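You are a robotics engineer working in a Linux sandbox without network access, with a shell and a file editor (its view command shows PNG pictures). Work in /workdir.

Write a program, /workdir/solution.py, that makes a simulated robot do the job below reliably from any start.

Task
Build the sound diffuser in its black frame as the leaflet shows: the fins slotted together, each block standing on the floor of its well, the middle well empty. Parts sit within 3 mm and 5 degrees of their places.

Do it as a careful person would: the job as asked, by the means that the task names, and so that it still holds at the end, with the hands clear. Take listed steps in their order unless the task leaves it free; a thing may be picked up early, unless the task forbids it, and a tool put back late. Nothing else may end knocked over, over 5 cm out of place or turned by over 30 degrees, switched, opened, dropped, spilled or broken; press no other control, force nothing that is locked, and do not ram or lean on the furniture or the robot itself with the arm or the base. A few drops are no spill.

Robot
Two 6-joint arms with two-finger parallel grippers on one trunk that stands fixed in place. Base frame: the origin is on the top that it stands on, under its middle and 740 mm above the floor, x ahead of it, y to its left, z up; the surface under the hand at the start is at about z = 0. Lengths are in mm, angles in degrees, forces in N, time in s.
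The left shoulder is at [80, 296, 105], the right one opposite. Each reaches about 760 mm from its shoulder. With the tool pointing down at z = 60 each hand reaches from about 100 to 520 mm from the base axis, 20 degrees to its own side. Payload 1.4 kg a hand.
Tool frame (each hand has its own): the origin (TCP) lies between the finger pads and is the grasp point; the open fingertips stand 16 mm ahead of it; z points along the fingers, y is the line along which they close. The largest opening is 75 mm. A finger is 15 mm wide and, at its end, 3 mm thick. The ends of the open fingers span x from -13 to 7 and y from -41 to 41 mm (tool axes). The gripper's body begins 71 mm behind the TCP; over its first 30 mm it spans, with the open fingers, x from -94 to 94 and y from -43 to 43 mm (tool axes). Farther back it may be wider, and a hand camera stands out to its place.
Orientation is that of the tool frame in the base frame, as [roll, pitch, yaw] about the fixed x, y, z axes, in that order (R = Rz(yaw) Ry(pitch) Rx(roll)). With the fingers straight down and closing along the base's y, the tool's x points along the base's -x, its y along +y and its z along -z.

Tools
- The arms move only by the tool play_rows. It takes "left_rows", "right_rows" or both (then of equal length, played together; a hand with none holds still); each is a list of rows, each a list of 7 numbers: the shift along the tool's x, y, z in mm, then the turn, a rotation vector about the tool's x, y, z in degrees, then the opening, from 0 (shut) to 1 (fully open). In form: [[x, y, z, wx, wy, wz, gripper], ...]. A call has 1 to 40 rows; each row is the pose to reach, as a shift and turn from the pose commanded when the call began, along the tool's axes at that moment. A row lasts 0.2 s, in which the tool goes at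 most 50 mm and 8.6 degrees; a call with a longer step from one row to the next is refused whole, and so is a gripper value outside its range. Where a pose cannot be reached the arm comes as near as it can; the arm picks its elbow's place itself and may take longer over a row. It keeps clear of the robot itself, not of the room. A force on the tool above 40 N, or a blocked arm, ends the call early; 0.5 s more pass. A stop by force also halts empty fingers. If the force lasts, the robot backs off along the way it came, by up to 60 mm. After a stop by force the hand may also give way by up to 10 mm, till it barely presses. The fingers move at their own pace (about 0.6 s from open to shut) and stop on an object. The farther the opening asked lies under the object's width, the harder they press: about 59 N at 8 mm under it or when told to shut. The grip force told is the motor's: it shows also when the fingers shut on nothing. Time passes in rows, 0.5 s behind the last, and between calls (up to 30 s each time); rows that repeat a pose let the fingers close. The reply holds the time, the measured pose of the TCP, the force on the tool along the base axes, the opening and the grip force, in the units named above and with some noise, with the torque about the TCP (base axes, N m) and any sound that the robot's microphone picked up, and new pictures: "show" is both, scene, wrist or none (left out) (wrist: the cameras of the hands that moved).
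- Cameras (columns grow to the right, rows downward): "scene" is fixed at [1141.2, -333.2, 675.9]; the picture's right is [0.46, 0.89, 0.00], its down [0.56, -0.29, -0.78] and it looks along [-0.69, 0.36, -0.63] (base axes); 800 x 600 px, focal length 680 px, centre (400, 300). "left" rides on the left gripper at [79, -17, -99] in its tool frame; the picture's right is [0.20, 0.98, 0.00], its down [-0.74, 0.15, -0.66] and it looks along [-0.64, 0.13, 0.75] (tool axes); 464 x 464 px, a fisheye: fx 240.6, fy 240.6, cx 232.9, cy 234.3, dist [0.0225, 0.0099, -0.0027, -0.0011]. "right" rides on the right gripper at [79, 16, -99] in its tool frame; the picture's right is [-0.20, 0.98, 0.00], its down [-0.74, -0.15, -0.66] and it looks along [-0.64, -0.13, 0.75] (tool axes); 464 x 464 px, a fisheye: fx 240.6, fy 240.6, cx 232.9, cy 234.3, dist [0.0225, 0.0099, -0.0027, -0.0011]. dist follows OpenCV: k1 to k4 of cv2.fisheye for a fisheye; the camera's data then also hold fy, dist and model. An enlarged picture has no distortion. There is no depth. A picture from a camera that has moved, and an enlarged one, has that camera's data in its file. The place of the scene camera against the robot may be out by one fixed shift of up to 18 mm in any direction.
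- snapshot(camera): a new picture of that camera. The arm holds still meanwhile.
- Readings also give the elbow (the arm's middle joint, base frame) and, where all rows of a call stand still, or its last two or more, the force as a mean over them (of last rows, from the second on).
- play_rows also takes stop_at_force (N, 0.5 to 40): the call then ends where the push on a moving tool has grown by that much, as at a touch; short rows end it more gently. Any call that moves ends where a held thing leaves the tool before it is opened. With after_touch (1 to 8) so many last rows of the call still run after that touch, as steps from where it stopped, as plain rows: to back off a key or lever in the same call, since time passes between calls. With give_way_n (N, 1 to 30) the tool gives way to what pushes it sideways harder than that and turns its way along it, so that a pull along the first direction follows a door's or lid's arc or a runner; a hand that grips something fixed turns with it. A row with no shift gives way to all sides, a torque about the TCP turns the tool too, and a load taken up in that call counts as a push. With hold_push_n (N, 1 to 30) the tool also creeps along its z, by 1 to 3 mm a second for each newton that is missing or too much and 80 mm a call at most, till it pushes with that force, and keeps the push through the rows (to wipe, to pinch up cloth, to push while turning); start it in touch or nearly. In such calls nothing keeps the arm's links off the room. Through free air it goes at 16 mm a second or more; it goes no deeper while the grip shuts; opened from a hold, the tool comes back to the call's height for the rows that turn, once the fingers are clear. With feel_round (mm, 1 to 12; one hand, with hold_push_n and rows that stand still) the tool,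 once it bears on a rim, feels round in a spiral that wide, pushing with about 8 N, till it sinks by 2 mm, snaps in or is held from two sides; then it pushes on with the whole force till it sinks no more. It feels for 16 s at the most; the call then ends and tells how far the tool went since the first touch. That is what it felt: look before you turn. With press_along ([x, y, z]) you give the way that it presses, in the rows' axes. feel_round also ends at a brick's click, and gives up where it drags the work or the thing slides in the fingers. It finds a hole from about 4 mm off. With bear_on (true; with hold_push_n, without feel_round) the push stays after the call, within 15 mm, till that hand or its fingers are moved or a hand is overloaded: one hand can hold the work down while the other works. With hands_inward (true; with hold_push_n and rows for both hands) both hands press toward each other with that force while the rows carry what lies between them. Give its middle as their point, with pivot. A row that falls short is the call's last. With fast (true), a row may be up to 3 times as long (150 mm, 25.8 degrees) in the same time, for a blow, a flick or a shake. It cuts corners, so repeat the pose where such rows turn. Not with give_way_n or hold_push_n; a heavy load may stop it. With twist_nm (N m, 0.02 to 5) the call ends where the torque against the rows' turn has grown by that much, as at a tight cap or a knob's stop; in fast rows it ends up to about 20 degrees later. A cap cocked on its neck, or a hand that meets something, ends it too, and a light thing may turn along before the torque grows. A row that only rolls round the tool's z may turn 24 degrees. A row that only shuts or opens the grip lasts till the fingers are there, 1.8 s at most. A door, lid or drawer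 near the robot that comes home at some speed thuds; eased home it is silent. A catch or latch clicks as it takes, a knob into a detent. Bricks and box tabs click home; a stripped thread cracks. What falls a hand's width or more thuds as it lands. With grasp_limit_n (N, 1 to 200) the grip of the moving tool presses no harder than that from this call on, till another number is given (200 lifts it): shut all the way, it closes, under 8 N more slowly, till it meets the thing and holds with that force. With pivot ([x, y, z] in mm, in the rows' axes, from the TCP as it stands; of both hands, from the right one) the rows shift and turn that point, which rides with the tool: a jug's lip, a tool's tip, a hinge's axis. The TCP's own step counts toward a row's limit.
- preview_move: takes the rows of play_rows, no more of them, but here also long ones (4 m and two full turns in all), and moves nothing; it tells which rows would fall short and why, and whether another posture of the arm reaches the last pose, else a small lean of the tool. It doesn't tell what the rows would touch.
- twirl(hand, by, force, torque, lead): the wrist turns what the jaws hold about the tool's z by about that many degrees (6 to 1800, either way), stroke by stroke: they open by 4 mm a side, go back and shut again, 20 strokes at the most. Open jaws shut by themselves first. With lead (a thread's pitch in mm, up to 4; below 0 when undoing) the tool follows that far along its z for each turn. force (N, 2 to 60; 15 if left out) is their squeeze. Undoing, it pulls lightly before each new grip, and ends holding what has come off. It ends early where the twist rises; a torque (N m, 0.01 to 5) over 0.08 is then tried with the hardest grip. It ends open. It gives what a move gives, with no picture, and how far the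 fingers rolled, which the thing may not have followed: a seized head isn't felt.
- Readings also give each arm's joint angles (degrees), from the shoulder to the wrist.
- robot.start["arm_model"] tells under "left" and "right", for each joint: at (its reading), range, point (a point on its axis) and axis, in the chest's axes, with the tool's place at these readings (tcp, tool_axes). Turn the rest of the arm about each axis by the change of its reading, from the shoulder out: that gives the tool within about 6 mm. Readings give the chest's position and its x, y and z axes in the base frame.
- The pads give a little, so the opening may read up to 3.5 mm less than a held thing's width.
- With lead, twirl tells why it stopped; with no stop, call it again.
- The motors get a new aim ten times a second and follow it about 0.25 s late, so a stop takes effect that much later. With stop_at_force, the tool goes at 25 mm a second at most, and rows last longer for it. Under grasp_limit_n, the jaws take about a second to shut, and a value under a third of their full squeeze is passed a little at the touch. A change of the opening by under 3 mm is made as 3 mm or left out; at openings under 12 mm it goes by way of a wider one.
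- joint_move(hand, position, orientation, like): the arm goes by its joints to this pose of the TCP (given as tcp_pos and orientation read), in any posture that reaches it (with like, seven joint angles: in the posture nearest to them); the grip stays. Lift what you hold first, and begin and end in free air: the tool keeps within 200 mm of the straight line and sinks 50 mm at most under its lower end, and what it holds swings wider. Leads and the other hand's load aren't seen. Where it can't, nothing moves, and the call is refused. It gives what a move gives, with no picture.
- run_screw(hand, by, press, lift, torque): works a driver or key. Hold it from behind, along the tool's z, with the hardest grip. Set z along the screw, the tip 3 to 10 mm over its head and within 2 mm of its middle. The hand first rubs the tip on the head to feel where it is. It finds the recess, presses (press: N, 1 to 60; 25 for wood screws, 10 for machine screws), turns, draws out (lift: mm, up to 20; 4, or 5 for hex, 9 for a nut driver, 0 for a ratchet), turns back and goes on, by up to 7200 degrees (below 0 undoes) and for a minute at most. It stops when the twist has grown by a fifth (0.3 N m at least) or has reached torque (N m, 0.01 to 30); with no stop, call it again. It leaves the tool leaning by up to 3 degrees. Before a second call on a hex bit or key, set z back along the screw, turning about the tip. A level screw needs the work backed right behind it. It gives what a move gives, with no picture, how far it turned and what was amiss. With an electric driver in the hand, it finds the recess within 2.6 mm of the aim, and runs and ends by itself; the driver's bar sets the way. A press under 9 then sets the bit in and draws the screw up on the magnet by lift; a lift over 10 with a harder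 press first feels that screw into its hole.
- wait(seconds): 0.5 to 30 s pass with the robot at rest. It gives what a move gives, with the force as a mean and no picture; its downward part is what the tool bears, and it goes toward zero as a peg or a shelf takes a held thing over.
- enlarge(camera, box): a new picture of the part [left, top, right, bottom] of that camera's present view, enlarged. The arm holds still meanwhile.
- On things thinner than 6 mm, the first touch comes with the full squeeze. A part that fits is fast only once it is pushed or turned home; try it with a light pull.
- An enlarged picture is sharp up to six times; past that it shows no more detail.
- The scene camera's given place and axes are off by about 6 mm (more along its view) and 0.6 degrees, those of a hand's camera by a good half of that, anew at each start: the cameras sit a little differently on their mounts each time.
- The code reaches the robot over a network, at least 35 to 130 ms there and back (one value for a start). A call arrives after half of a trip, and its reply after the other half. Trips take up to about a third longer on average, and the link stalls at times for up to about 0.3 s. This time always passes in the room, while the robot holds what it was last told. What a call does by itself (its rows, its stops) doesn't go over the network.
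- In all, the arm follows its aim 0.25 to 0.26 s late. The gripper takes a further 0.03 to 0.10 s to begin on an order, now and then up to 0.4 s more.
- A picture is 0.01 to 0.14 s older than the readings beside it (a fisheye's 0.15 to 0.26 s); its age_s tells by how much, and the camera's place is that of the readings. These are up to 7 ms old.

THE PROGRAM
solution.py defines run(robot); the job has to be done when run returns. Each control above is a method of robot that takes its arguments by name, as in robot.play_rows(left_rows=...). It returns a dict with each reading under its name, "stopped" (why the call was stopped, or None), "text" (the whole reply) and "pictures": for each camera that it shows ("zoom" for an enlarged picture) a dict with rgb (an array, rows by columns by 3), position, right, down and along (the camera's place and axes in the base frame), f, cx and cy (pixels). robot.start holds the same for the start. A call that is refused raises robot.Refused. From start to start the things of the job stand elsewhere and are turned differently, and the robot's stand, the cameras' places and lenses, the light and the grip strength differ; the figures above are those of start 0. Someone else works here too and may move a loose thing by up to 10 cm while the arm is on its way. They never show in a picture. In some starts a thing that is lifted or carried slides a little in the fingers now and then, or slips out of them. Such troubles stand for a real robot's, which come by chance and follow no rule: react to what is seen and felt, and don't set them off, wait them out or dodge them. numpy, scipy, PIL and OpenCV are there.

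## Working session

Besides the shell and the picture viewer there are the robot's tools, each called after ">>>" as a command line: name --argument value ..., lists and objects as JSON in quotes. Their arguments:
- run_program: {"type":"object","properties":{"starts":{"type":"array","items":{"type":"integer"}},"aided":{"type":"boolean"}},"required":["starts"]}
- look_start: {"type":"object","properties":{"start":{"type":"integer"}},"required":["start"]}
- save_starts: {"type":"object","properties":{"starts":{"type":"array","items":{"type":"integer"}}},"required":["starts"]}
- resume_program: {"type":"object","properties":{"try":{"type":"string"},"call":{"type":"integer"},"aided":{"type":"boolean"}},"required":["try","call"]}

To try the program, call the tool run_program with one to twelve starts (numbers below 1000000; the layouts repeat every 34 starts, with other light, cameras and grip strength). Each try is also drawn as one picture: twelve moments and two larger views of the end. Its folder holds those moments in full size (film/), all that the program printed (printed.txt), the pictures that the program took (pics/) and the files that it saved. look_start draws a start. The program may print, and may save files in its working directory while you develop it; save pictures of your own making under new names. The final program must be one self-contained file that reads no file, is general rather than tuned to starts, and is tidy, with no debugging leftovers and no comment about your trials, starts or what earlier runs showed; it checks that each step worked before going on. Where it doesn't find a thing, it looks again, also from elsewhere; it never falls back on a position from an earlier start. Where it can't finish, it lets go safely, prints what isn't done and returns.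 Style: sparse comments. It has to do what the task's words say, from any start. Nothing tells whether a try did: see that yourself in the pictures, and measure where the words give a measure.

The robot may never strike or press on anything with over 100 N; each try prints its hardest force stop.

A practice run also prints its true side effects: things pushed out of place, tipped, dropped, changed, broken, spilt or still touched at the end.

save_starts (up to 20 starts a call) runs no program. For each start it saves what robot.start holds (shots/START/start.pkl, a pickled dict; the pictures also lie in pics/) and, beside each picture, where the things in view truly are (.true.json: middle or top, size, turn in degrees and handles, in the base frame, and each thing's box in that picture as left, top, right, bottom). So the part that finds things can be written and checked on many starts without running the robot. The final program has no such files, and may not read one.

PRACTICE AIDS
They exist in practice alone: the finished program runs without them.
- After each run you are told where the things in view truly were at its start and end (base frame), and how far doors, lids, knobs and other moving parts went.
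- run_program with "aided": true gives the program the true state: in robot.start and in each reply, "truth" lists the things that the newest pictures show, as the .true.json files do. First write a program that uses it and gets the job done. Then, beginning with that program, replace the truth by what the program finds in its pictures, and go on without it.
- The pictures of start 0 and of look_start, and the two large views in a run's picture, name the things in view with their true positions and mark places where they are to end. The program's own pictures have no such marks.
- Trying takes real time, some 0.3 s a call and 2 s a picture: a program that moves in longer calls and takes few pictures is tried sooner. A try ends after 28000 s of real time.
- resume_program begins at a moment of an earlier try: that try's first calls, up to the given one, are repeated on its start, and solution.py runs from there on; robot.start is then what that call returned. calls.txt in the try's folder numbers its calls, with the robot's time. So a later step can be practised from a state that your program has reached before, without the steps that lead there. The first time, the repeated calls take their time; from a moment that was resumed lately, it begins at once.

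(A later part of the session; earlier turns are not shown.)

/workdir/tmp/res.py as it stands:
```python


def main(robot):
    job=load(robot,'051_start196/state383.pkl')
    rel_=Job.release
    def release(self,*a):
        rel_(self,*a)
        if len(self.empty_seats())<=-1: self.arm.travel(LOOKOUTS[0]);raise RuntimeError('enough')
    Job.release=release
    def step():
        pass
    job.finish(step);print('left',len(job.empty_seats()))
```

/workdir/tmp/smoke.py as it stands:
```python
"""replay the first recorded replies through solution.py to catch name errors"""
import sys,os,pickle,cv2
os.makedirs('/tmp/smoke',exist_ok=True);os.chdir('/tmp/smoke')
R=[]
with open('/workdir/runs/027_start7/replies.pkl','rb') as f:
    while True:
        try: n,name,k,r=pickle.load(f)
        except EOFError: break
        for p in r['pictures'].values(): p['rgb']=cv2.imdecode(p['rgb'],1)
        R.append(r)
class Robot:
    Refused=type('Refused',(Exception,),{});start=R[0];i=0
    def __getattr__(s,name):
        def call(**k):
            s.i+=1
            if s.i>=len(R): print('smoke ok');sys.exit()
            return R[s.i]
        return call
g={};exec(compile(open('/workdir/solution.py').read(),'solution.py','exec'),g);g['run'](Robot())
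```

```bash
cd /workdir; cat src/arm.py src/find.py; cat build.sh tmp/resume.sh tmp/devrun.py
```

```text
MIRROR = np.diag([1.0, -1, 1, 1])
OPEN, FULL_SQUEEZE = 75.0, 200


class Trouble(Exception):
    """A step did not work."""


def read_pose(reply, hand='right'):
    return pose(Rotation.from_euler('xyz', reply[hand + '_orientation'], degrees=True).as_matrix(), reply[hand + '_tcp_pos'])


def moved(T, d):
    return pose(None, d) @ T


def turned(T, axis, degrees, point):
    return pose(None, point) @ pose(rot(axis, degrees)) @ pose(None, -np.asarray(point)) @ T


def apart(A, B):
    return np.linalg.norm(A[:3, 3] - B[:3, 3]), np.linalg.norm(rotvec(A[:3, :3].T @ B[:3, :3]))


def between(A, B, mm=8.0, degrees=4.0):
    """Poses on the straight way from A to B, without A."""
    w = rotvec(B[:3, :3] @ A[:3, :3].T)
    n = math.ceil(max(*np.array(apart(A, B)) / (mm, degrees), 0.1))
    return [pose(rot(w, k / n) @ A[:3, :3], A[:3, 3] + (B[:3, 3] - A[:3, 3]) * k / n) for k in range(1, n + 1)]


def sweep(a, b, mm=28.0, degrees=5.5):
    """Postures on the way by the joints from a to b, without a."""
    n = 1
    while True:
        way = [a + (b - a) * k / n for k in range(n + 1)]
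        poses = [chain(q)[0] for q in way]
        worst = np.max([np.array(apart(A, B)) / (mm, degrees) for A, B in zip(poses, poses[1:])])
        if worst <= 1:
            return way[1:]
        n = max(n + 1, int(n * worst))


def rows_for(start, poses, opening):
    steps = [inv(start) @ T for T in poses]
    return [[float(v) for v in (*S[:3, 3], *rotvec(S[:3, :3]), opening / OPEN)] for S in steps]


def within_reach(T):
    """The pose nearest to T, leaning outward and drawn in as far as the arm needs."""
    for _ in range(60):
        q, stretch = joints(T)
        out = rot(EZ, q[0]) @ EX
        if stretch < 6:
            T = moved(T, -6 * out)
        elif q[3] > 82:
            T = turned(T, np.cross(out, EZ), 2, T[:3, 3])
        else:
            break
    return T


def rise(T, height, step=15.0):
    """Poses from T straight up to that height, leaning as the arm needs."""
    lift = max(height - T[2, 3], 0)
    return [T] + [within_reach(moved(T, (0, 0, z))) for z in np.linspace(0, lift, 1 + math.ceil(lift / step))[1:]]


def easy(poses, stretch=10.0):
    """Whether the arm reaches these poses with something to spare."""
    return all(left > stretch and (q > LOW + 6).all() and (q < HIGH - 6).all() and cramp(T, q) > 12
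               for T, (q, left) in zip(poses, map(joints, poses)))


def park_left(robot):
    """Raise the idle left hand above everything on the table."""
    start = read_pose(robot.start, 'left')
    x, y, z = start[:3, 3]
    way = [joints(MIRROR @ start @ MIRROR)[0]]
    for p, tilt in (((min(x, 300), -y, z + 25), 10), ((300, -300, 320), 40), ((360, -320, 400), 55)):
        way += sweep(way[-1], joints(within_reach(pose(tool_axes(0, tilt), p)))[0])
    robot.play_rows(left_rows=rows_for(start, [MIRROR @ chain(q)[0] @ MIRROR for q in way[1:]], OPEN))


class Arm:
    """The right arm. Friction makes each joint trail its aim, so the aim leads by what was last found."""

    def __init__(self, robot, world):
        self.robot, self.world, self.reply = robot, world, robot.start
        self.aim, self.opening = world.q.copy(), OPEN
        self.lead = np.array([[-0.25, -0.9, -0.75, -0.5, -0.45, -0.33], [0.25, 0.9, 0.4, 0.7, 0.45, 0.33]])

    @property
    def place(self):
        return self.world.hand.place

    @property
    def load(self):
        return next((t for t in self.world.things if t.parent is self.world.hand), None)

    def outline(self):
        """Balls round the hand and its load, in the tool frame."""
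        load = [balls(apply(self.load.T, shell(self.load.kind)))] if self.load else []
        return np.vstack([hand_points(round(max(self.world.gap, self.opening)))] + load)

    def call(self, control, **arguments):
        try:
            self.reply = getattr(self.robot, control)(**arguments)
        except self.robot.Refused as refusal:
            raise Trouble(str(refusal))
        self.world.follow(read_pose(self.reply))
        self.world.gap = self.reply['right_finger_gap']
        return self.reply

    def anchor(self):
        """Give the arm an absolute aim where it stands, in free air."""
        T = self.world.reading
        angles = Rotation.from_matrix(T[:3, :3]).as_euler('xyz', degrees=True)
        aim = self.world.q.copy()
        self.call('joint_move', hand='right', position=T[:3, 3].tolist(), orientation=angles.tolist())
        self.aim = aim

    def play(self, aims, squeeze=FULL_SQUEEZE, **how):
        way = [self.aim]
        for q in aims:
            way += sweep(way[-1], q, 47, 8.2)
        while len(way) > 1:
            part, way = way[1:41], way[40:]
            rows = rows_for(chain(self.aim)[0], [chain(q)[0] for q in part], self.opening)
            reply = self.call('play_rows', right_rows=rows, grasp_limit_n=squeeze, **how)
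            if reply['stopped'] or 'right hand out of reach' in reply['text']:
                self.aim = self.world.q.copy()
                raise Trouble(reply['stopped'] or 'the arm fell short')
            self.aim = part[-1]

    def run(self, way, learn=0.2, **how):
        """Bring the readings through these postures."""
        aims, last = [], self.world.q
        slack, travel = np.clip(self.aim - last, *(1.4 * self.lead)), np.zeros(6)
        for q in way:
            step = np.where(np.abs(q - last) > 0.12, q - last, 0)
            travel = np.where(step * travel < 0, 0, travel) + step
            slack = np.where(step, self.lead[np.int32(step > 0), range(6)], slack)
            last = last + step
            aims.append(last + slack)
        for q in way[:-1]:
            self.world.pass_by(q)
        self.play(aims, **how)
        gain = learn * (np.abs(travel) > 1.5)
        self.lead[np.int32(travel > 0), range(6)] += gain * np.clip(last - self.world.q, -0.5, 0.5)

    def reaches(self, T):
        q = self.world.readings_for(T)
        return joints(T)[1] > 0 and (q > LOW).all() and (q < HIGH).all() and cramp(T, q) > 0

    def posture(self, T):
        if not self.reaches(T):
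            raise Trouble('a pose is out of reach')
        return self.world.readings_for(T)

    def line(self, *poses, mm=12.0, **how):
        way, last = [], self.place
        for T in poses:
            way, last = way + between(last, T, mm), T
        self.run([self.posture(T) for T in way], **how)

    def creep(self, T):
        """Go slowly to a pose near the end of the arm's reach, and lower the shoulder if the hand has stuck above it."""
        self.line(T, T, T, mm=3, learn=0)
        for _ in range(2):
            high = (self.place - T)[2, 3]
            if high > 2.5:
                step = np.eye(6)[1] * math.degrees(min(high - 1, 5) / math.dist(T[:2, 3], SHOULDER[:2]))
                self.play([self.aim + step * k for k in (0.33, 0.67, 1, 1)])

    def lift(self, mm):
        self.line(*rise(self.place, self.place[2, 3] + mm)[1:], mm=16, learn=0)

    def travel(self, goal, margin=16.0):
        """Go up, over and down again, as low as keeps the hand and its load clear of everything."""
        world, start, shape = self.world, self.place, self.outline()
        others = world.others(world.hand)
        for least in (margin, margin / 2, 3):
            for height in np.arange(min(start[2, 3], goal[2, 3]), 420, 15):
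                up, down = rise(start, height), rise(goal, height)[::-1]
                if not all(map(self.reaches, up[1:] + down)):
                    break
                over = sweep(world.readings_for(up[-1]), world.readings_for(down[0]))
                poses = [world.base @ chain(q + world.basis @ world.errors)[0] for q in over]
                if room([up[-1]] + poses, shape, others) > least and min(map(cramp, poses, over)) > 5:
                    return self.run([self.posture(T) for T in up[1:]] + over + [self.posture(T) for T in down[1:]])
        raise Trouble('there is no free way')

    def grip(self, opening):
        self.opening = opening
        self.play([self.aim])
        return self.world.gap

    def look(self):
        self.play([self.aim], show='wrist')
        return self.world.view(self.reply['pictures']['right'])
BOX_EDGES = np.array([s for s in np.ndindex(3, 3, 3) if s.count(1) == 1]) - 1


def covered(view, bodies):
    """Which pixels show one of these bodies."""
    w, h = view.size // 3
    uv = (np.stack(np.meshgrid(np.arange(w), np.arange(h)), -1).reshape(-1, 2) + 0.5) * view.size / (w, h) - 0.5
    hit = cast(view.T[:3, 3], view.rays(uv), bodies)[0][:, 0] >= 0
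    mask = np.float32(hit | ~view.shows(uv, 0)).reshape(h, w)
    return cv2.resize(mask, tuple(view.size)) > 0.4


def likeness(view):
    """For each material, how likely each pixel shows it. Tones count from the table's, the bluest thing in sight."""
    tone = tones(view.rgb)
    lit = tone[tone[..., 0] > 3.8]
    tone = tone - np.median(lit[lit[:, 1] < np.percentile(lit[:, 1], 8) + 0.08], 0)
    odds = {m: np.exp(-0.5 * (((tone - t) / (0.38, 0.07 + 0.07 * t[1], 0.035 + 0.12 * abs(t[2]))) ** 2).sum(2))
            for m, t in TONE.items()}
    total = sum(odds.values()) + 0.01
    return {m: np.float32(odd / total) for m, odd in odds.items()}


def lookup(view, image, P):
    uv = np.rint(view.project(P)).astype(int)
    return image[np.clip(uv[..., 1], 0, image.shape[0] - 1), np.clip(uv[..., 0], 0, image.shape[1] - 1)]


def fill_score(view, like, axes, centres, half, band):
    """How well boxes with these axes and centres fill an outline of their colour."""
    points = BOX_EDGES[:, None] + (BOX_EDGES == 0)[:, None] * np.array([-0.75, -0.25, 0.25, 0.75])[:, None]
    outline = ((view.T[:3, 3] - centres)[:, None] @ axes * BOX_EDGES > half).sum(2) == 1
    inner, outer = (lookup(view, like, centres[:, None, None] + (points * h) @ axes.swapaxes(1, 2)[:, None]).mean(2)
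                    for h in (np.maximum(half - band, 0), half + band))
    return ((inner - 0.7 * outer) * outline).sum(1) / np.maximum(outline.sum(1), 1)


def spot(view, like, hidden, size, band, area):
    """Scores and poses on the table where a box of this size fills an outline of its colour."""
    half = np.array(size) / 2
    like = np.where(hidden, np.float32(0.4), like)
    centres = np.array([(x, y, half[2]) for x in np.arange(*area[:2], band) for y in np.arange(*area[2:], band)])
    centres = centres[view.shows(view.project(centres)) & (lookup(view, cv2.blur(like * ~hidden, (5, 5)), centres) > 0.35)]
    found = []
    for yaw in np.arange(0, 90 if size[0] == size[1] else 180, 90 / math.ceil(max(half[:2]) * 1.6 / band)):
        score = fill_score(view, like, rot(EZ, yaw)[None], centres, half, band)
        found += [(s, *c[:2], yaw) for s, c in zip(score, centres) if s > 0.25]
    best = []
    for f in sorted(found, reverse=True):
        if all(math.dist(f[1:3], b[1:3]) > max(min(half[:2]), 15) for b in best):
            best.append(f)
    return [(score, planar(x, y, yaw)) for score, x, y, yaw in best]


def spot_tumbled(sights, size, area):
    """The score and pose of a box that may lie anyhow, from several views, each with the likeness of its colour."""
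    rng, half = np.random.default_rng(0), np.array(size) / 2
    grid = np.mgrid[area[0]:area[1]:8, area[2]:area[3]:8, half.min():150:8].reshape(3, -1).T
    votes = sum(lookup(view, cv2.blur(like, (9, 9)), grid) for view, like in sights)
    centres = np.repeat(grid[np.argsort(-votes)[:300]], 40, 0)
    turns = Rotation.from_quat(rng.standard_normal((len(centres), 4)))
    centres = centres + turns.apply(rng.uniform(-1, 1, centres.shape) * (half - half.min()))
    lever = np.sqrt(half @ half - half ** 2)
    for step in (10, 8, 8, 6, 6, 5, 5, 4, 4, 3, 3, 2, 1.5, 1, 0):
        axes = turns.as_matrix()
        centres[:, 2] = np.maximum(centres[:, 2], np.abs(axes[:, 2]) @ half)
        score = np.mean([fill_score(view, like, axes, centres, half, max(step, 3.5)) for view, like in sights], 0)
        best = np.repeat(np.argsort(-score)[:100], 15)
        centres = centres[best] + rng.normal(0, step / 2, (len(best), 3))
        turns = turns[best] * Rotation.from_rotvec(rng.normal(0, step / lever, (len(best), 3)))
    return score.max(), pose(turns[0].as_matrix(), centres[0]) @ planar(0, 0, 0, -half[2])


def spot_leaflet(view, like):
    """The score and pose of the leaning leaflet, by the white border along its foot and up its sides."""
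    lean = pose(rot(EX, -30))
    border = np.array([(x, 0, 0, 0, 0, 1) for x in range(-180, 181, 40)] + [(210 * s, 0, z, -s, 0, 0) for s in (-1, 1) for z in (15, 35, 55)])
    feet = np.array([(x, y, 0) for x in range(400, 850, 6) for y in range(0, 300, 4)])
    best = []
    for yaw in range(-40, 41, 2):
        inner, outer = (lookup(view, like, feet[:, None] + apply(planar(0, 0, yaw) @ lean, border[:, :3] + d * border[:, 3:])) for d in (5, -6))
        score = (inner - outer).mean(1)
        best.append((score.max(), planar(*feet[score.argmax(), :2], yaw) @ lean))
    return max(best, key=lambda b: b[0])
#!/bin/bash
cd /workdir; rm -f solution.py
for f in kin shapes view world find space arm job; do [ $f != kin ] && printf '\n\n' >> solution.py; cat src/$f.py >> solution.py; done
cat /dev/null "$@" >> solution.py; python -m py_compile solution.py
#!/bin/bash
# resume.sh RUN CALL 'step expression (uses job)' [seats left at which to stop]
cd /workdir
cat > tmp/res.py <<F


def main(robot):
    job=load(robot,'$1/state$(printf %03d $2).pkl')
    rel_=Job.release
    def release(self,*a):
        rel_(self,*a)
        if len(self.empty_seats())<=${4:--1}: self.arm.travel(LOOKOUTS[0]);raise RuntimeError('enough')
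    Job.release=release
    def step():
        $3
    job.finish(step);print('left',len(job.empty_seats()))
F
./build.sh tmp/devrun.py tmp/res.py

import pickle,time,traceback,os
np.set_printoptions(precision=2,suppress=True,linewidth=200)
_log=open('log.txt','w',buffering=1)
_print=print
def log(*a): _print(*a,file=_log)
def draw(view,bodies,name,sc=2):
    e=Edges(view,bodies,range(len(bodies)-1),3,4) if len(bodies)>1 else None
    im=(255*(view.rgb[:,:,::-1]/255.)**.75).astype(np.uint8);im=cv2.resize(im,None,fx=sc,fy=sc,interpolation=cv2.INTER_CUBIC)
    if e and len(e.P):
        for u,k in zip(e.uv,e.nearest(np.zeros(len(e.P)),1.2)[1]): cv2.circle(im,tuple(np.int32(((u+.5)*sc-.5)*16)),16,(0,255,0) if k>.25 else (0,0,255),-1,cv2.LINE_AA,4)
    cv2.imwrite(name+'.jpg',im)
_rec=open('replies.pkl','wb')
def record(n,name,k,r):
    r=dict(r);r['pictures']={c:{**p,'rgb':cv2.imencode('.png',np.asarray(p['rgb'],np.uint8))[1]} for c,p in (r.get('pictures') or {}).items() if c!='left'}
    pickle.dump((n,name,k,r),_rec);_rec.flush()
def where(e): return ' '.join(f'{f.name}:{f.lineno}' for f in traceback.extract_tb(e.__traceback__)[-5:])
class Counter:
    """counts calls, logs them"""
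    def __init__(s,robot,n=0): s.robot,s.n,s.start,s.Refused=robot,n,robot.start,robot.Refused;s.last=robot.start;record(n,'start',{},robot.start)
    def __getattr__(s,name):
        def call(**k):
            flush()
            r=getattr(s.robot,name)(**k);s.n+=1;_N[0]=s.n;s.last=r;record(s.n,name,k,r)
            if 'show' not in k and 'right_ft_force' in r:
                log(f"#{s.n} t{r.get('t',0):.0f} {name} {len(k.get('right_rows',[]))} {[(a,b) for a,b in k.items() if 'rows' not in a and b!=200] or ''} F",np.array(r['right_ft_force']),'gap',r['right_finger_gap'],r['right_gripper_force'],r['stopped'] or '',*[l for l in r['text'].split('\n') if 'sound' in l.lower() or 'heard' in l.lower()])
            return r
        return call
_pending=[];_J=[]
def flush():
    while _pending:
        n,v,w=_pending.pop();v.T=w.camera.place
        if DRAW: draw(v,w.bodies(),f'v{n:03d}')
DRAW=True
import collections
_look=Arm.look
def look(self):
    v=_look(self);_pending.append((self.robot.n,v,self.world));log(f'#{self.robot.n} look at',self.place[:3,3]);return v
Arm.look=look
_fit=World.fit
def fit(self,view,thing,*a,**k):
    f=_fit(self,view,thing,*a,**k)
    log(f'     fit {thing.kind}{"?" if f.doubt else ""} q{f.quality:.2f} n{f.count}',apply(f.D,thing.place[:3,3])-thing.place[:3,3],rotvec(f.D[:3,:3]));return f
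World.fit=fit
_line=Arm.line
def line(self,*poses,**k):
    ok=_line(self,*poses,**k);log('     line to',poses[-1][:3,3],'miss',self.place[:3,3]-poses[-1][:3,3],rotvec(self.place[:3,:3]@poses[-1][:3,:3].T));return ok
Arm.line=line
def save(job,name=''):
    flush();r=job.arm.robot;job.arm.robot=None
    state={k:([] if k=='sights' else v) for k,v in job.__dict__.items()}
    def plain(o,seen):
        if isinstance(o,tuple): return tuple(plain(v,seen) for v in o)
        if isinstance(o,(Thing,World,Arm,View)):
            if id(o) not in seen: seen[id(o)]=d={'__c':type(o).__name__};d.update({k:plain(v,seen) for k,v in o.__dict__.items()})
            return seen[id(o)]
        if isinstance(o,list): return [plain(v,seen) for v in o]
        if isinstance(o,dict): return {k:plain(v,seen) for k,v in o.items()}
        return o
    pickle.dump(plain(state,{}),open(f'state{r.n:03d}.pkl','wb'));job.arm.robot=r;log(f'=== saved {r.n} {name}')
def load(robot,path):
    def build(o,seen):
        if isinstance(o,dict) and '__c' in o:
            if id(o) not in seen:
                seen[id(o)]=x=object.__new__(globals()[o['__c']]);x.__dict__.update({k:build(v,seen) for k,v in o.items() if k!='__c'})
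            return seen[id(o)]
        if isinstance(o,(list,tuple)): return type(o)([build(v,seen) for v in o])
        if isinstance(o,dict): return {k:build(v,seen) for k,v in o.items()}
        return o
    job=object.__new__(Job);job.tried=[];job.__dict__.update(build(pickle.load(open('/workdir/runs/'+path,'rb')),{}))
    job.sights=[];job.arm.robot=Counter(robot,int(path[-7:-4]));return job
_run=run
def main(robot): _run(Counter(robot))
def run(robot):
    t=time.time()
    try: main(robot)
    except Exception as e: log('!!! END',repr(e),where(e));print('END',repr(e),where(e))
    flush();log('real',time.time()-t,'cpu',time.process_time())
_watch=Job.watch
def rel(job,fin):
    if not job.empty_seats(): return
    D=inv(job.frame.place@job.empty_seats()[0][1])@fin.place
    if fin.kind in LENGTH:
        h=LENGTH[fin.kind]/2;log('   REL near',apply(D,(-h,0,0))+(h,0,0),'far',apply(D,(h,0,0))-(h,0,0),'roll',rotvec(D[:3,:3])[0].round(2))
    else:
        log('   REL',D[:3,3],min((rotvec((D@q)[:3,:3]) for q in QUARTERS),key=np.linalg.norm))
def watch(self,thing,*a):
    r=_watch(self,thing,*a);rel(self,thing);return r
Job.watch=watch
def traced(name,keep=False):
    f=getattr(Job,name)
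    def g(self,*a,**k):
        log(f'=== {name}',*[x if isinstance(x,str) else (x.kind,x.place[:3,3]) if isinstance(x,Thing) else x[:3,3] for x in a if isinstance(x,(str,Thing)) or getattr(x,'shape',0)==(4,4)])
        r=f(self,*a,**k)
        if keep: save(self,keep)
        return r
    setattr(Job,name,g)
for _n in ('fill_well','fill_grooves','set_aside','move_frame','put_down','put_block','stand_fin','grip_middle','draw_fin','push_home','dig_out'): traced(_n)
traced('release','in')
_survey=Job.survey
def survey(self):
    _survey(self);log('=== survey missing',[k for k in [*LENGTH,*HEIGHT] for _ in range(self.missing(k))],'not upright',[(t.kind,t.place[:3,3]) for t in self.world.things if t.place[2,2]<.8],'frame',self.frame.place[:2,3]);save(self,'survey')
Job.survey=survey
_creep=Arm.creep
def creep(self,*P):
    _creep(self,*P);T=P[-1];log('     crept miss',self.place[:3,3]-T[:3,3],rotvec(self.place[:3,:3]@T[:3,:3].T),'stretch',round(joints(T)[1],1))
Arm.creep=creep
_seek=World.seek
def seek(self,view,thing,guesses,*a,**k):
    World.fit=quiet;_q.clear();old=thing.T
    try: ok=_seek(self,view,thing,guesses,*a,**k)
    finally: World.fit=fit
    log(f'     seek {thing.kind} {ok}',' '.join(f'{100*q:.0f}' for q in _q),'from',old[:3,3],'to',thing.T[:3,3],rotvec(thing.T[:3,:3]));return ok
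_q=[]
def quiet(self,*a,**k):
    f=_fit(self,*a,**k);_q.append(f.quality);return f
World.seek=seek
def truth_of(r,word): return [(np.round(t['centre']),t.get('turn',t.get('yaw'))) for t in (r.get('truth') or []) if word in t['name']]
_recover=Job.recover
def recover(self):
    save(self,'trouble');self.arm.robot.snapshot(camera='scene');_recover(self)
Job.recover=recover
def print(*a):
    import sys
    e=sys.exc_info()[1]
    if e: log('!!! TROUBLE',repr(e),where(e));_print(_N[0],str(a[0])[:70])
    else: log('===',*a);_print(*a)
_N=[0]
traced('find_seated');traced('find_fin');traced('find_tumbled')
def drop_at(job,kind,T):
    """dev: take a block and let it fall from the pose T"""
    b=job.loose(kind)[0];p=job.pick_grips(b);pl={}
    for t in p:
        for side in sides(kind):
            G=T@side@block_hold(kind,t)
            if G[2,2]<-.3 and easy([G,raised(G,25)]) and room([G],hand_points(56),job.world.others(b))>3: pl[t]=(abs(joints(G)[0][5]),side)
    job.take_block(b,p,pl);job.arm.travel(job.carry(b,T),24);job.arm.grip(60);job.world.remove(b);raise Trouble('dev drop')
```

```bash
cd /workdir; cp -r src tmp/src_planb0; ls runs/054_start189 | grep state; grep -n "===\|!!!" runs/054_start189/log.txt | head -40; cat tmp/story.sh; cat tmp/finsonly.py tmp/chaos.py
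```

```text
state009.pkl
state052.pkl
state065.pkl
state076.pkl
state084.pkl
state094.pkl
state102.pkl
state112.pkl
state120.pkl
state130.pkl
state138.pkl
state148.pkl
state156.pkl
state166.pkl
state174.pkl
state184.pkl
63:=== survey missing [] not upright [] frame [510.11 -18.91]
64:=== saved 9 survey
65:=== fill_grooves long [ 0.  20.5 18. ]
66:=== move_frame [ 487.46 -223.48    0.  ]
82:=== draw_fin ('long', array([764.89,  35.73,   5.  ]))
112:=== stand_fin ('long', array([ 488.25, -346.75,   31.75])) [ 490.84 -347.21    0.  ]
116:=== grip_middle ('long', array([ 495.75, -347.42,    0.  ])) [ 0.  20.5 18. ]
157:=== release ('long', array([ 492.77, -201.04,   19.08])) [ 0.  20.5 18. ]
168:=== saved 52 in
169:=== fill_grooves long [  0.  -20.5  18. ]
170:=== draw_fin ('long', array([766.95,  71.8 ,   5.  ]))
195:!!! TROUBLE Trouble('the fingers missed a fin') work:1682 g:1819 fill_grooves:1635 g:1819 draw_fin:1568
196:=== saved 65 trouble
261:=== survey missing ['long'] not upright [] frame [ 490.33 -221.34]
262:=== saved 76 survey
263:=== find_seated long
275:=== find_fin long
285:!!! TROUBLE Trouble('no long part is to be seen') finish:1709 work:1681
286:=== saved 84 trouble
350:=== survey missing ['long'] not upright [] frame [ 490.44 -221.11]
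351:=== saved 94 survey
352:=== find_seated long
364:=== find_fin long
374:!!! TROUBLE Trouble('no long part is to be seen') finish:1709 work:1681
375:=== saved 102 trouble
438:=== survey missing ['long'] not upright [] frame [ 490.47 -221.04]
439:=== saved 112 survey
440:=== find_seated long
452:=== find_fin long
462:!!! TROUBLE Trouble('no long part is to be seen') finish:1709 work:1681
463:=== saved 120 trouble
528:=== survey missing ['long'] not upright [('walnut', array([344.45, 108.19,  18.  ]))] frame [ 490.31 -220.95]
529:=== saved 130 survey
530:=== find_seated long
542:=== find_fin long
552:!!! TROUBLE Trouble('no long part is to be seen') finish:1709 work:1681
553:=== saved 138 trouble
616:=== survey missing ['long'] not upright [] frame [ 490.3 -221. ]
617:=== saved 148 survey
618:=== find_seated long
#!/bin/bash
# story.sh RUN: short account of drops and recoveries
grep "DEV DROP\|!!!\|=== survey\|=== dig_out\|=== find_\|=== put_block\|saved.*in$" /workdir/runs/$1/log.txt | sed "s/array//g; s/\.[0-9]*//g; s/  */ /g; s/=== //; s/!!! TROUBLE Trouble//; s/) [a-z_]*:[0-9].*/)/; s/survey missing/S/; s/not upright/L/; s/ frame \[.*//; s/saved \([0-9]*\) in/ok\1/; s/('dev drop')//; s/DEV DROP/\nDROP/; s/put_block ([^)]*))/put/; s/dig_out ([^)]*))/dig/; s/'//g" | tr '\n' '~' | sed 's/~~/\n/g; s/~/ /g' | sed 's/\(ok[0-9]*\)\( ok[0-9]*\)*/\1/g' | grep . | cut -c1-${2:-330}


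_rel=Job.release
def release(self,*a):
    _rel(self,*a)
    if len(self.empty_seats())<=14: self.arm.travel(LOOKOUTS[0]);raise RuntimeError('enough')
Job.release=release


CHAOS_KINDS,CHAOS_P,CHAOS_FROM=list(HEIGHT),0.3,0.45
_rng=[]
_travel,_armrun=Arm.travel,Arm.run
_drop=[False];_dropped=set()
def travel(self,*a,**k):
    if not _rng: _rng.append(np.random.default_rng(int(abs(np.sum(self.robot.start['right_tcp_pos']))*1000)))
    n=sum(t.parent is not None and t.parent.kind=='frame' for t in self.world.things)
    _drop[0]=bool(self.load and self.load.kind in CHAOS_KINDS and n not in _dropped and _rng[0].random()<CHAOS_P)
    if _drop[0]: _dropped.add(n)
    try: return _travel(self,*a,**k)
    finally: _drop[0]=False
def armrun(self,way,*a,**k):
    if not _drop[0]: return _armrun(self,way,*a,**k)
    _drop[0]=False
    _armrun(self,way[:max(1,round(len(way)*_rng[0].uniform(CHAOS_FROM,1)))],*a,**k)
    log('=== DEV DROP',self.load.kind,self.load.place[:3,3])
    self.grip(self.world.gap+10);self.grip(0)
    raise Trouble('dev drop')
Arm.travel,Arm.run=travel,armrun
def print(*a):
    import sys
    e=sys.exc_info()[1]
    if e: log('!!! TROUBLE',repr(e),where(e))
    else: log('===',*a);_print(*a)
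```

```bash
cd /workdir; sed -i "s/'push_home','dig_out'): traced/'push_home','dig_out','right_fin','shift_block'): traced/" tmp/devrun.py; tmp/resume.sh 054_start189 65 'job.recover()' 18 && python tmp/smoke.py; echo rc $?
```

```text
71 END
rc 0
```

```bash
cd /workdir; cat tmp/smoke.py; python tmp/smoke.py; tail -20 solution.py
```

```text
"""replay the first recorded replies through solution.py to catch name errors"""
import sys,os,pickle,cv2
os.makedirs('/tmp/smoke',exist_ok=True);os.chdir('/tmp/smoke')
R=[]
with open('/workdir/runs/027_start7/replies.pkl','rb') as f:
    while True:
        try: n,name,k,r=pickle.load(f)
        except EOFError: break
        for p in r['pictures'].values(): p['rgb']=cv2.imdecode(p['rgb'],1)
        R.append(r)
class Robot:
    Refused=type('Refused',(Exception,),{});start=R[0];i=0
    def __getattr__(s,name):
        def call(**k):
            s.i+=1
            if s.i>=len(R): print('smoke ok');sys.exit()
            return R[s.i]
        return call
g={};exec(compile(open('/workdir/solution.py').read(),'solution.py','exec'),g);g['run'](Robot())
71 END
def drop_at(job,kind,T):
    """dev: take a block and let it fall from the pose T"""
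    b=job.loose(kind)[0];p=job.pick_grips(b);pl={}
    for t in p:
        for side in sides(kind):
            G=T@side@block_hold(kind,t)
            if G[2,2]<-.3 and easy([G,raised(G,25)]) and room([G],hand_points(56),job.world.others(b))>3: pl[t]=(abs(joints(G)[0][5]),side)
    job.take_block(b,p,pl);job.arm.travel(job.carry(b,T),24);job.arm.grip(60);job.world.remove(b);raise Trouble('dev drop')


def main(robot):
    job=load(robot,'054_start189/state065.pkl')
    rel_=Job.release
    def release(self,*a):
        rel_(self,*a)
        if len(self.empty_seats())<=18: self.arm.travel(LOOKOUTS[0]);raise RuntimeError('enough')
    Job.release=release
    def step():
        job.recover()
    job.finish(step);print('left',len(job.empty_seats()))
```

>>> resume_program --try "054_start189" --call 65 --aided true

```text
start 189: the program ran to its end; ended at 422 s after 141 calls; force stops 0; side effects: none; picture: runs/056_start189/film.png
truly, at the start (base frame, mm): diffuser frame middle [504.0, -17.0, 18.0], turned 11.0 degrees; long fin middle [760.0, 37.0, 22.0], turned 0.0 degrees; long fin middle [760.0, 75.0, 22.0], turned 0.0 degrees; short fin middle [760.0, -115.0, 22.0], turned 0.0 degrees; short fin middle [760.0, -77.0, 22.0], turned 0.0 degrees; short fin middle [760.0, -39.0, 22.0], turned 0.0 degrees; short fin middle [760.0, -1.0, 22.0], turned 0.0 degrees; maple diffuser block middle [340.0, -141.0, 25.0], turned -12.0 degrees; maple diffuser block middle [254.0, -92.0, 25.0], turned 12.0 degrees; maple diffuser block middle [154.0, -85.0, 25.0], turned 37.0 degrees; maple diffuser block middle [338.0, -63.0, 25.0], turned 12.0 degrees; bamboo diffuser block middle [267.0, -164.0, 34.0], turned -10.0 degrees; bamboo diffuser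 block middle [272.0, -22.0, 34.0], turned -10.0 degrees; bamboo diffuser block middle [84.0, -72.0, 34.0], turned -23.0 degrees; padauk diffuser block middle [337.0, 14.0, 43.0], turned 3.0 degrees; padauk diffuser block middle [259.0, 38.0, 43.0], turned 7.0 degrees
truly, at the end (base frame, mm): diffuser frame middle [485.0, -219.0, 18.0], turned -9.0 degrees; long fin middle [488.0, -199.0, 35.0], turned -9.0 degrees; long fin middle [481.0, -239.0, 35.0], turned -9.0 degrees; short fin middle [760.0, -115.0, 22.0], turned 0.0 degrees; short fin middle [760.0, -77.0, 22.0], turned 0.0 degrees; short fin middle [760.0, -39.0, 22.0], turned 0.0 degrees; short fin middle [760.0, -1.0, 22.0], turned 0.0 degrees; maple diffuser block middle [340.0, -141.0, 25.0], turned -12.0 degrees; maple diffuser block middle [254.0, -92.0, 25.0], turned 12.0 degrees; maple diffuser block middle [154.0, -85.0, 25.0], turned 37.0 degrees; maple diffuser block middle [338.0, -63.0, 25.0], turned 12.0 degrees; bamboo diffuser block middle [267.0, -164.0, 34.0], turned -10.0 degrees; bamboo diffuser block middle [272.0, -22.0, 34.0], turned -10.0 degrees; bamboo diffuser block middle [84.0, -72.0, 34.0], turned -23.0 degrees; padauk diffuser block middle [337.0, 14.0, 43.0], turned 3.0 degrees; padauk diffuser block middle [259.0, 38.0, 43.0], turned 7.0 degrees
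104 Setback: stopped in row 5 (right hand): the held thing left the tool; 
141 Setback: the fingers missed
155 Setback: the fingers missed
169 Setback: the fingers missed
206 END
```

```bash
cd /workdir; grep -v "^     fit \(maple\|bamboo\|padauk\|hand\|rack\)" runs/056_start189/log.txt | cut -c1-220 | head -220
```

```text
=== saved 65 trouble
#67 t122 play_rows 1  F [-0.9 -0.5 -0.1] gap 0.0 40.1 
#68 t123 play_rows 1  F [-4.8 -2.9 -1.1] gap 24.0 0.0 
#69 t126 play_rows 13  F [3.8 4.1 1.6] gap 24.0 0.0 
     line to [539.82  24.4  200.  ] miss [ 1.   -0.02  2.72] [ 0.18 -0.27  0.14]
#70 t127 joint_move 0 [('hand', 'right'), ('position', [539.4, 23.0, 199.3]), ('orientation', [-178.9, 51.80000000000001, -177.09999999999997])] F [ 0.8 -0.1  0.5] gap 24.0 0.1 
#71 t132 play_rows 20  F [3.7 0.  3.8] gap 24.0 0.1 
#72 look at [ 329.09 -191.14  271.41]
     fit frame q0.67 n164 [ 1.   -0.73  0.2 ] [-0.23 -0.15 -0.35]
     fit frame? q0.67 n165 [ 0.97 -0.68  0.34] [-0.28 -0.11 -0.34]
     seek maple True 84 64 65 75 51 57 49 49 from [260.  -91.5   0. ] to [260.04 -92.42   0.  ] [ 0.    0.   12.02]
     seek maple True 64 65 75 52 49 49 from [158.5 -84.5   0. ] to [344.15 -63.73   0.  ] [ 0.   0.  10.7]
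     seek maple True 64 65 51 49 from [158.5 -84.5   0. ] to [ 345.42 -142.92    0.  ] [ 0.    0.   78.28]
     seek maple True 64 50 from [158.5 -84.5   0. ] to [160.27 -84.5    0.  ] [ 0.   0.  37.4]
     seek bamboo True 65 88 74 57 36 73 47 36 from [277.5 -21.5   0. ] to [ 272.18 -164.3     0.  ] [ 0.    0.   79.35]
     seek bamboo True 65 74 57 35 73 47 36 from [277.5 -21.5   0. ] to [ 90.26 -71.67   0.  ] [ 0.    0.   67.34]
     seek bamboo True 65 36 0 36 from [277.5 -21.5   0. ] to [279.32 -22.84   0.  ] [ 0.    0.   79.73]
     seek padauk True 65 70 48 37 32 24 70 19 31 50 from [200.5  13.5   0. ] to [344.2   13.14   0.  ] [0.   0.   1.96]
     seek padauk True 65 48 37 31 70 19 52 18 17 from [200.5  13.5   0. ] to [266.13  37.6    0.  ] [0.   0.   5.84]
     seek padauk True 65 17 32 21 5 20 from [200.5  13.5   0. ] to [200.09  13.98   0.  ] [0.   0.   0.39]
     seek walnut True 65 85 68 28 from [344.54 106.77  18.  ] to [350.42 125.09   0.  ] [ 0.    0.   73.36]
     seek walnut True 0 68 27 from [344.54 106.77  18.  ] to [125.41  16.92   0.  ] [ 0.    0.   87.89]
     seek walnut False 0 0 from [344.54 106.77  18.  ] to [344.54 106.77  18.  ] [-58.11  75.73  58.11]
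#73 t138 play_rows 7  F [-3.1 -2.1 -5. ] gap 24.0 0.1 
#74 look at [306.79 -40.47 320.8 ]
     fit frame q0.59 n59 [-1.23 -0.2   0.53] [ 0.03  0.02 -0.26]
     fit frame? q0.60 n58 [-2.52 -0.11  0.05] [ 0.03  0.05 -0.39]
     fit walnut q0.69 n42 [-0.02  1.25 -1.78] [ 0.15 -0.12  1.14]
     fit walnut q0.68 n41 [-0.38  0.41 -1.  ] [ 0.15  0.16 -1.22]
     seek walnut True 75 67 33 2 2 25 33 from [176.  94.   0.] to [177.19  91.98   0.  ] [ 0.    0.   37.69]
     seek walnut True 67 2 2 2 24 0 from [281. 129.   0.] to [282.22 126.61   0.  ] [ 0.    0.   65.03]
#75 t142 play_rows 9  F [-4.7  0.  -2.5] gap 24.0 0.2 
#76 look at [519.99 -88.12 248.58]
     fit frame q0.61 n236 [-0.79  0.48 -0.16] [-0.23  0.11  0.  ]
     fit frame? q0.60 n237 [-0.83  0.49 -0.21] [-0.27  0.06  0.04]
     fit walnut q0.00 n0 [0. 0. 0.] [0. 0. 0.]
     fit walnut q0.00 n0 [0. 0. 0.] [0. 0. 0.]
     fit walnut q0.00 n0 [0. 0. 0.] [0. 0. 0.]
     fit walnut q0.00 n0 [0. 0. 0.] [0. 0. 0.]
=== survey missing ['long'] not upright [] frame [ 490.44 -221.28]
=== saved 76 survey
=== find_seated long
#77 t147 play_rows 12  F [-1.6  0.2 -2.8] gap 74.8 0.1 
#78 look at [ 459.21 -239.23  248.4 ]
     fit frame q0.64 n311 [ 1.42 -2.26  1.31] [-0.42  0.    0.07]
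     fit frame? q0.64 n312 [ 1.49 -2.25  1.33] [-0.36  0.08  0.06]
#79 t151 play_rows 15  F [8.  1.4 5.8] gap 74.8 0.1 
#80 look at [ 456.29 -236.75  248.65]
     fit frame q0.61 n391 [-1.03  2.16  0.32] [-0.04  0.13  0.14]
     fit frame? q0.61 n392 [-1.04  2.18  0.27] [-0.14  0.09  0.12]
     seek long False 2 from [  0.  -20.5  18. ] to [  0.  -20.5  18. ] [0. 0. 0.]
=== find_fin long
#81 t155 play_rows 11  F [5.4 0.3 2.2] gap 74.8 0.0 
#82 look at [661.92 -61.07 140.23]
     seek long False 10 12 12 12 10 10 11 12 12 8 11 12 11 10 12 11 11 12 10 8 9 9 9 7 from [-90.  57.   5.] to [-90.  57.   5.] [0. 0. 0.]
#83 t160 play_rows 14  F [ 6.6 -0.3  3.2] gap 74.8 0.0 
#84 look at [ 507.53 -358.95  169.94]
     seek long False 14 from [ 491.15 -347.28    0.  ] to [ 491.15 -347.28    0.  ] [ 0.   0.  -8.1]
=== find_tumbled long
#85 t168 play_rows 16  F [8.5 2.5 2.5] gap 74.8 0.0 
#86 look at [596.03  19.83 139.45]
     fit frame q0.00 n0 [0. 0. 0.] [0. 0. 0.]
     fit frame? q0.00 n0 [0. 0. 0.] [0. 0. 0.]
     seek long True 57 67 from [672.9  123.69   3.76] to [677.85  91.02   3.21] [-89.36  -6.15   6.54]
#87 t172 play_rows 12  F [6.4 4.7 2.9] gap 74.8 0.0 
#88 look at [582.84  53.38 137.56]
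     fit frame q0.00 n0 [0. 0. 0.] [0. 0. 0.]
     fit frame? q0.00 n0 [0. 0. 0.] [0. 0. 0.]
     fit long q0.68 n104 [ 0.81 -0.81  0.16] [-0.06 -0.15 -0.13]
=== fill_grooves long [  0.  -20.5  18. ]
=== right_fin ('long', array([678.14,  90.46,   3.34]))
=== shift_block ('walnut', array([349.48, 125.6 ,   0.  ]))
#89 t177 play_rows 17  F [3.2 4.4 2.7] gap 57.8 0.1 
#90 look at [349.91 125.06 143.89]
     fit walnut q0.80 n98 [-1.34  1.66 -0.5 ] [0.61 0.23 0.06]
     fit walnut? q0.80 n98 [-1.33  1.66 -0.5 ] [0.61 0.23 0.05]
#91 t180 play_rows 6  F [5.  6.1 2.6] gap 57.8 0.2 
     line to [347.4  120.45  99.04] miss [-1.63 -0.71 -0.93] [-0.36  0.17  0.34]
#92 t181 play_rows 1  F [2.2 3.1 1.1] gap 35.4 58.4 
#93 t182 play_rows 2  F [-8.2 -9.7 -6. ] gap 35.4 57.7 
     line to [345.88 119.69 123.01] miss [-1.57 -1.56 -2.3 ] [-0.02  0.25 -0.03]
=== put_block ('walnut', array([345.48, 124.16,  22.69])) [420.   0.   0.]
#94 t188 play_rows 22  F [6.8 5.3 2.1] gap 35.4 57.8 
#95 look at [412.6   -7.04 117.78]
     fit walnut q0.84 n94 [ 0.92 -0.27  1.17] [-0.64  0.19  0.29]
     fit walnut? q0.84 n94 [ 0.91 -0.28  1.15] [-0.66  0.23  0.28]
#96 t190 play_rows 6  F [4.3 3.2 2.6] gap 35.4 58.0 
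     line to [414.02  -4.78  94.76] miss [-1.89 -2.44  2.04] [-0.33  0.48 -0.2 ]
#97 t192 play_rows 1  F [-0.4  0.4  0.2] gap 52.4 0.1 
#98 t193 play_rows 3  F [-4.5 -4.5 -2.8] gap 52.4 0.1 
     line to [411.92  -7.32 131.7 ] miss [-0.04  1.05  1.73] [ 0.12 -0.43  0.09]
#99 t197 play_rows 17  F [6.8 7.3 0.5] gap 52.4 0.1 
#100 look at [572.63  88.88  47.57]
     fit long q0.72 n58 [ 1.02 -0.48 -0.53] [-0.23 -0.08 -0.09]
     fit long? q0.72 n57 [ 1.32 -0.52 -0.64] [-0.21 -0.09 -0.12]
#101 t200 play_rows 10  F [-0.4  0.9  1.2] gap 52.4 0.0 
     line to [577.61  92.72  10.2 ] miss [-0.93 -0.28  6.08] [ 0.2  -0.42  0.13]
#102 t202 play_rows 1  F [0.5 0.9 2.3] gap 32.7 58.0 
#103 t203 play_rows 2  F [-3.1 -3.5 -1.8] gap 32.7 58.5 
     line to [577.5   91.97  45.97] miss [ -2.74  -2.36 -12.6 ] [-0.76  0.86 -0.06]
#104 t205 play_rows 35  F [-1.7 -2.9 -0.1] gap 0.0 40.3 stopped in row 5 (right hand): the held thing left the tool; the commanded pose is now the measured one
!!! TROUBLE Trouble('stopped in row 5 (right hand): the held thing left the tool; the commanded pose is now the measured one') g:1863 right_fin:1612 travel:989 run:946 play:931
=== saved 104 trouble
#106 t206 play_rows 1  F [-0.2 -1.2 -0.6] gap 0.0 40.4 
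#107 t207 play_rows 1  F [-3.1 -3.2 -0.6] gap 24.0 0.1 
#108 t209 play_rows 10  F [-2.  -1.9 -4.3] gap 24.0 0.0 
     line to [520.87  42.01 200.  ] miss [ 0.13 -0.67 -0.46] [-0.14  0.03 -0.06]
#109 t210 joint_move 0 [('hand', 'right'), ('position', [520.3, 39.6, 196.4]), ('orientation', [-178.3, 48.40000000000002, -168.79999999999998])] F [1.6 0.7 1.2] gap 24.0 0.1 
#110 t215 play_rows 20  F [-0.2  1.6 -0.2] gap 24.0 0.1 
#111 look at [ 329.79 -189.63  273.14]
     fit frame q0.66 n162 [ 0.39 -0.71 -0.08] [-0.14 -0.06 -0.17]
     fit frame? q0.68 n162 [ 0.42 -0.66 -0.02] [-0.23 -0.04 -0.16]
     seek maple True 83 64 75 65 50 56 49 49 from [260.  -91.5   0. ] to [259.56 -92.7    0.  ] [ 0.    0.   11.94]
     seek maple True 64 75 65 50 49 49 from [158.5 -84.5   0. ] to [343.8  -63.95   0.  ] [ 0.    0.   11.32]
     seek maple True 64 65 49 49 from [158.5 -84.5   0. ] to [ 345.07 -143.32    0.  ] [ 0.   0.  77.8]
     seek maple True 64 50 from [158.5 -84.5   0. ] to [159.71 -84.94   0.  ] [ 0.   0.  37.8]
     seek bamboo True 65 87 74 56 36 74 46 37 from [277.5 -21.5   0. ] to [ 271.96 -164.8     0.  ] [ 0.    0.   79.51]
     seek bamboo True 65 74 56 37 74 46 37 from [277.5 -21.5   0. ] to [ 89.88 -72.08   0.  ] [ 0.    0.   67.01]
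     seek bamboo True 65 36 0 37 from [277.5 -21.5   0. ] to [278.79 -23.11   0.  ] [ 0.    0.   80.02]
     seek padauk True 71 66 70 37 32 30 16 45 31 46 from [344.   13.5   0. ] to [343.76  12.82   0.  ] [0.   0.   2.36]
     seek padauk True 66 70 37 31 17 48 52 17 69 17 from [197.  17.   0.] to [265.74  37.37   0.  ] [0.   0.   5.59]
     seek padauk True 66 17 33 16 19 5 65 26 from [197.  17.   0.] to [199.55  13.61   0.  ] [0.  0.  0.5]
     seek walnut True 77 44 39 69 77 28 from [417.5  -4.    0. ] to [417.71  -4.87   0.  ] [ 0.    0.   41.21]
     seek walnut True 31 2 68 28 from [404.21 -15.1   18.  ] to [124.93  16.26   0.  ] [ 0.    0.   87.43]
     seek walnut False 31 2 28 from [404.21 -15.1   18.  ] to [404.21 -15.1   18.  ] [-38.08  84.03  38.08]
#112 t221 play_rows 7  F [-4.2 -3.  -6.7] gap 24.0 0.0 
#113 look at [306.3  -40.52 323.08]
     fit frame q0.61 n59 [-1.14  0.11  0.27] [ 0.02  0.04 -0.18]
     fit frame? q0.61 n59 [-1.56  0.03 -0.05] [ 0.04  0.02 -0.36]
     fit walnut q0.67 n38 [ 1.3   0.84 -2.54] [-0.01 -0.09 -0.63]
     fit walnut q0.69 n41 [-0.25  0.4  -0.94] [ 0.24  0.15 -0.74]
     seek walnut True 75 71 33 7 25 13 34 33 from [176.   90.5   0. ] to [176.68  91.27   0.  ] [ 0.    0.   37.86]
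     seek walnut True 71 2 7 25 13 34 0 from [281. 129.   0.] to [281.42 126.01   0.  ] [ 0.    0.   65.72]
#114 t226 play_rows 9  F [-5.9 -0.9 -2.6] gap 24.0 0.0 
#115 look at [519.21 -86.34 248.88]
     fit frame q0.61 n233 [-0.38  0.03 -0.21] [-0.21  0.06 -0.03]
     fit frame? q0.61 n235 [-0.42  0.02 -0.19] [-0.25  0.02 -0.03]
     fit walnut q0.71 n47 [-0.42 -0.02 -0.52] [ 0.03  0.12 -1.28]
     fit walnut q0.00 n0 [0. 0. 0.] [0. 0. 0.]
     fit walnut q0.00 n0 [0. 0. 0.] [0. 0. 0.]
     fit walnut q0.00 n0 [0. 0. 0.] [0. 0. 0.]
=== survey missing ['long'] not upright [] frame [ 490.04 -221.52]
=== saved 115 survey
=== find_seated long
#116 t230 play_rows 12  F [ 0.7  0.5 -1.6] gap 74.9 0.0 
#117 look at [ 460.29 -239.58  247.74]
     fit frame q0.64 n310 [ 0.95 -1.53  0.95] [-0.33  0.08  0.08]
     fit frame? q0.64 n311 [ 1.02 -1.52  0.97] [-0.3   0.15  0.07]
#118 t234 play_rows 15  F [6.1 0.5 5.4] gap 74.9 0.1 
#119 look at [ 455.86 -236.78  247.4 ]
     fit frame q0.60 n395 [-1.    1.12  0.34] [-0.11  0.13  0.03]
     fit frame? q0.61 n393 [-1.01  1.12  0.32] [-0.18  0.08 -0.01]
     seek long False 2 from [  0.  -20.5  18. ] to [  0.  -20.5  18. ] [0. 0. 0.]
=== find_fin long
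#120 t239 play_rows 11  F [7.3 2.6 2.2] gap 74.9 0.0 
#121 look at [662.51 -60.53 140.26]
     seek long False 10 10 12 12 11 10 11 11 10 10 10 10 12 11 11 10 13 10 12 11 9 9 8 7 from [-90.  57.   5.] to [-90.  57.   5.] [0. 0. 0.]
#122 t243 play_rows 14  F [-4.   1.7 -3.1] gap 74.9 0.1 
#123 look at [ 504.62 -355.11  166.79]
     seek long False 3 from [ 490.65 -347.52    0.  ] to [ 490.65 -347.52    0.  ] [ 0.    0.   -8.12]
=== find_tumbled long
#124 t251 play_rows 16  F [-4.5 -2.7 -0.3] gap 74.9 0.1 
#125 look at [598.39  20.62 140.65]
     fit frame q0.00 n0 [0. 0. 0.] [0. 0. 0.]
     fit frame? q0.00 n0 [0. 0. 0.] [0. 0. 0.]
     seek long True 58 69 from [658.6  117.74   2.69] to [663.31  85.38   3.25] [-89.58  -5.94   6.49]
#126 t255 play_rows 12  F [5.  4.6 1. ] gap 74.9 0.1 
#127 look at [577.17  56.6  138.24]
     fit frame q0.00 n0 [0. 0. 0.] [0. 0. 0.]
     fit frame? q0.00 n0 [0. 0. 0.] [0. 0. 0.]
     fit long q0.67 n97 [ 0.81 -0.73  0.49] [ 0.03 -0.2  -0.16]
=== fill_grooves long [  0.  -20.5  18. ]
=== right_fin ('long', array([663.59,  84.88,   3.53]))
=== shift_block ('walnut', array([417.58,  -4.59,   0.  ]))
#128 t259 play_rows 11  F [ 2.3  1.1 -1.7] gap 57.9 0.0 
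#129 look at [414.86  -4.3  136.04]
     fit walnut q0.78 n92 [ 0.35  1.25 -0.58] [ 0.52 -0.1  -0.47]
     fit walnut? q0.78 n90 [ 0.41  1.17 -0.63] [ 0.46 -0.11 -0.73]
#130 t261 play_rows 5  F [5.4 4.7 2.4] gap 57.9 0.1 
     line to [414.69  -6.83  99.01] miss [-0.73 -0.1  -1.34] [ 0.13  0.07 -0.27]
#131 t262 play_rows 1  F [4.1 3.6 1.6] gap 35.4 57.9 
#132 t263 play_rows 2  F [-3.2 -1.  -2.3] gap 35.4 57.5 
     line to [413.9   -6.97 122.66] miss [-1.46 -1.11 -2.43] [-0.14  0.22 -0.03]
=== put_block ('walnut', array([415.23,  -5.45,  22.55])) [445. -75.   0.]
#133 t265 play_rows 5  F [6.8 4.5 1.9] gap 35.4 58.5 
#134 look at [440.26 -80.11 120.51]
     fit walnut q0.82 n88 [ 0.5  -0.24 -0.59] [-0.49  0.71  0.15]
     fit walnut? q0.82 n87 [ 0.49 -0.25 -0.64] [-0.53  0.77  0.13]
#135 t268 play_rows 6  F [6.3 3.  2.5] gap 35.4 58.1 
     line to [439.75 -77.71  96.07] miss [ 0.39 -2.23  1.91] [-0.04  0.13 -0.26]
#136 t270 play_rows 1  F [ 0.6 -0.6  0. ] gap 52.4 0.1 
#137 t271 play_rows 3  F [ 0.6 -0.4 -0.4] gap 52.4 0.0 
     line to [439.87 -80.   132.36] miss [-0.92 -0.34  0.53] [ 0.09 -0.21  0.08]
#138 t275 play_rows 17  F [ -9.8 -10.3  -2.3] gap 52.4 0.1 
#139 look at [560.27  82.35  48.58]
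     fit long q0.71 n72 [-0.03  0.43 -1.32] [-0.13 -0.03 -0.09]
     fit long? q0.71 n72 [-0.12  0.42 -1.29] [-0.16 -0.02 -0.1 ]
#140 t278 play_rows 11  F [-1.1 -2.6  1.2] gap 52.4 0.1 
     line to [563.26  88.34  10.71] miss [ 2.07  2.32 13.93] [ 0.62 -0.85  0.06]
#141 t280 play_rows 1  F [-0.4 -0.6  1.3] gap 0.0 44.8 
!!! TROUBLE Trouble('the fingers missed') g:1863 fill_grooves:1679 g:1863 right_fin:1609 shut_on:1280
=== saved 141 trouble
#143 t281 play_rows 1  F [-0.7  0.3  1.3] gap 24.0 0.0 
#144 t284 play_rows 14  F [-6.2 -5.9 -5.9] gap 24.0 0.1 
     line to [507.47  38.44 200.  ] miss [ -1.1    1.27 -10.81] [-0.77  0.68  0.26]
#145 t285 joint_move 0 [('hand', 'right'), ('position', [505.4, 38.0, 186.0]), ('orientation', [-179.6, 44.79999999999999, -169.70000000000002])] F [-1.7 -1.6 -1.5] gap 24.0 0.1 
#146 t289 play_rows 19  F [3.9 1.2 2.9] gap 24.0 0.1 
#147 look at [ 332.19 -191.07  273.58]
     fit frame q0.66 n164 [ 0.43 -0.8  -0.24] [-0.13 -0.04 -0.22]
     fit frame? q0.68 n162 [ 0.45 -0.75 -0.21] [-0.18 -0.02 -0.19]
     seek maple True 84 64 74 65 49 57 48 49 from [260.  -91.5   0. ] to [259.47 -92.71   0.  ] [ 0.    0.   12.08]
     seek maple True 64 74 65 49 47 49 from [158.5 -84.5   0. ] to [343.68 -63.88   0.  ] [ 0.    0.   11.33]
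     seek maple True 64 65 49 49 from [158.5 -84.5   0. ] to [ 344.99 -143.2     0.  ] [ 0.    0.   77.93]
     seek maple True 64 49 from [158.5 -84.5   0. ] to [159.51 -85.01   0.  ] [ 0.    0.   37.04]
     seek bamboo True 65 88 73 56 35 72 33 from [277.5 -21.5   0. ] to [ 271.87 -164.76    0.  ] [ 0.   0.  79.6]
     seek bamboo True 65 73 56 35 72 33 from [277.5 -21.5   0. ] to [ 89.89 -72.08   0.  ] [ 0.    0.   66.85]
     seek bamboo True 65 35 33 from [277.5 -21.5   0. ] to [278.73 -23.01   0.  ] [ 0.   0.  79.9]
     seek padauk True 66 70 70 35 34 32 17 44 69 45 from [197.  17.   0.] to [343.63  13.06   0.  ] [0.   0.   2.14]
     seek padauk True 66 70 35 33 17 44 69 52 19 17 from [197.  17.   0.] to [265.61  37.75   0.  ] [0.   0.   5.78]
     seek padauk True 66 0 33 18 12 20 63 from [197.  17.   0.] to [199.33  13.77   0.  ] [0.   0.   0.64]
```

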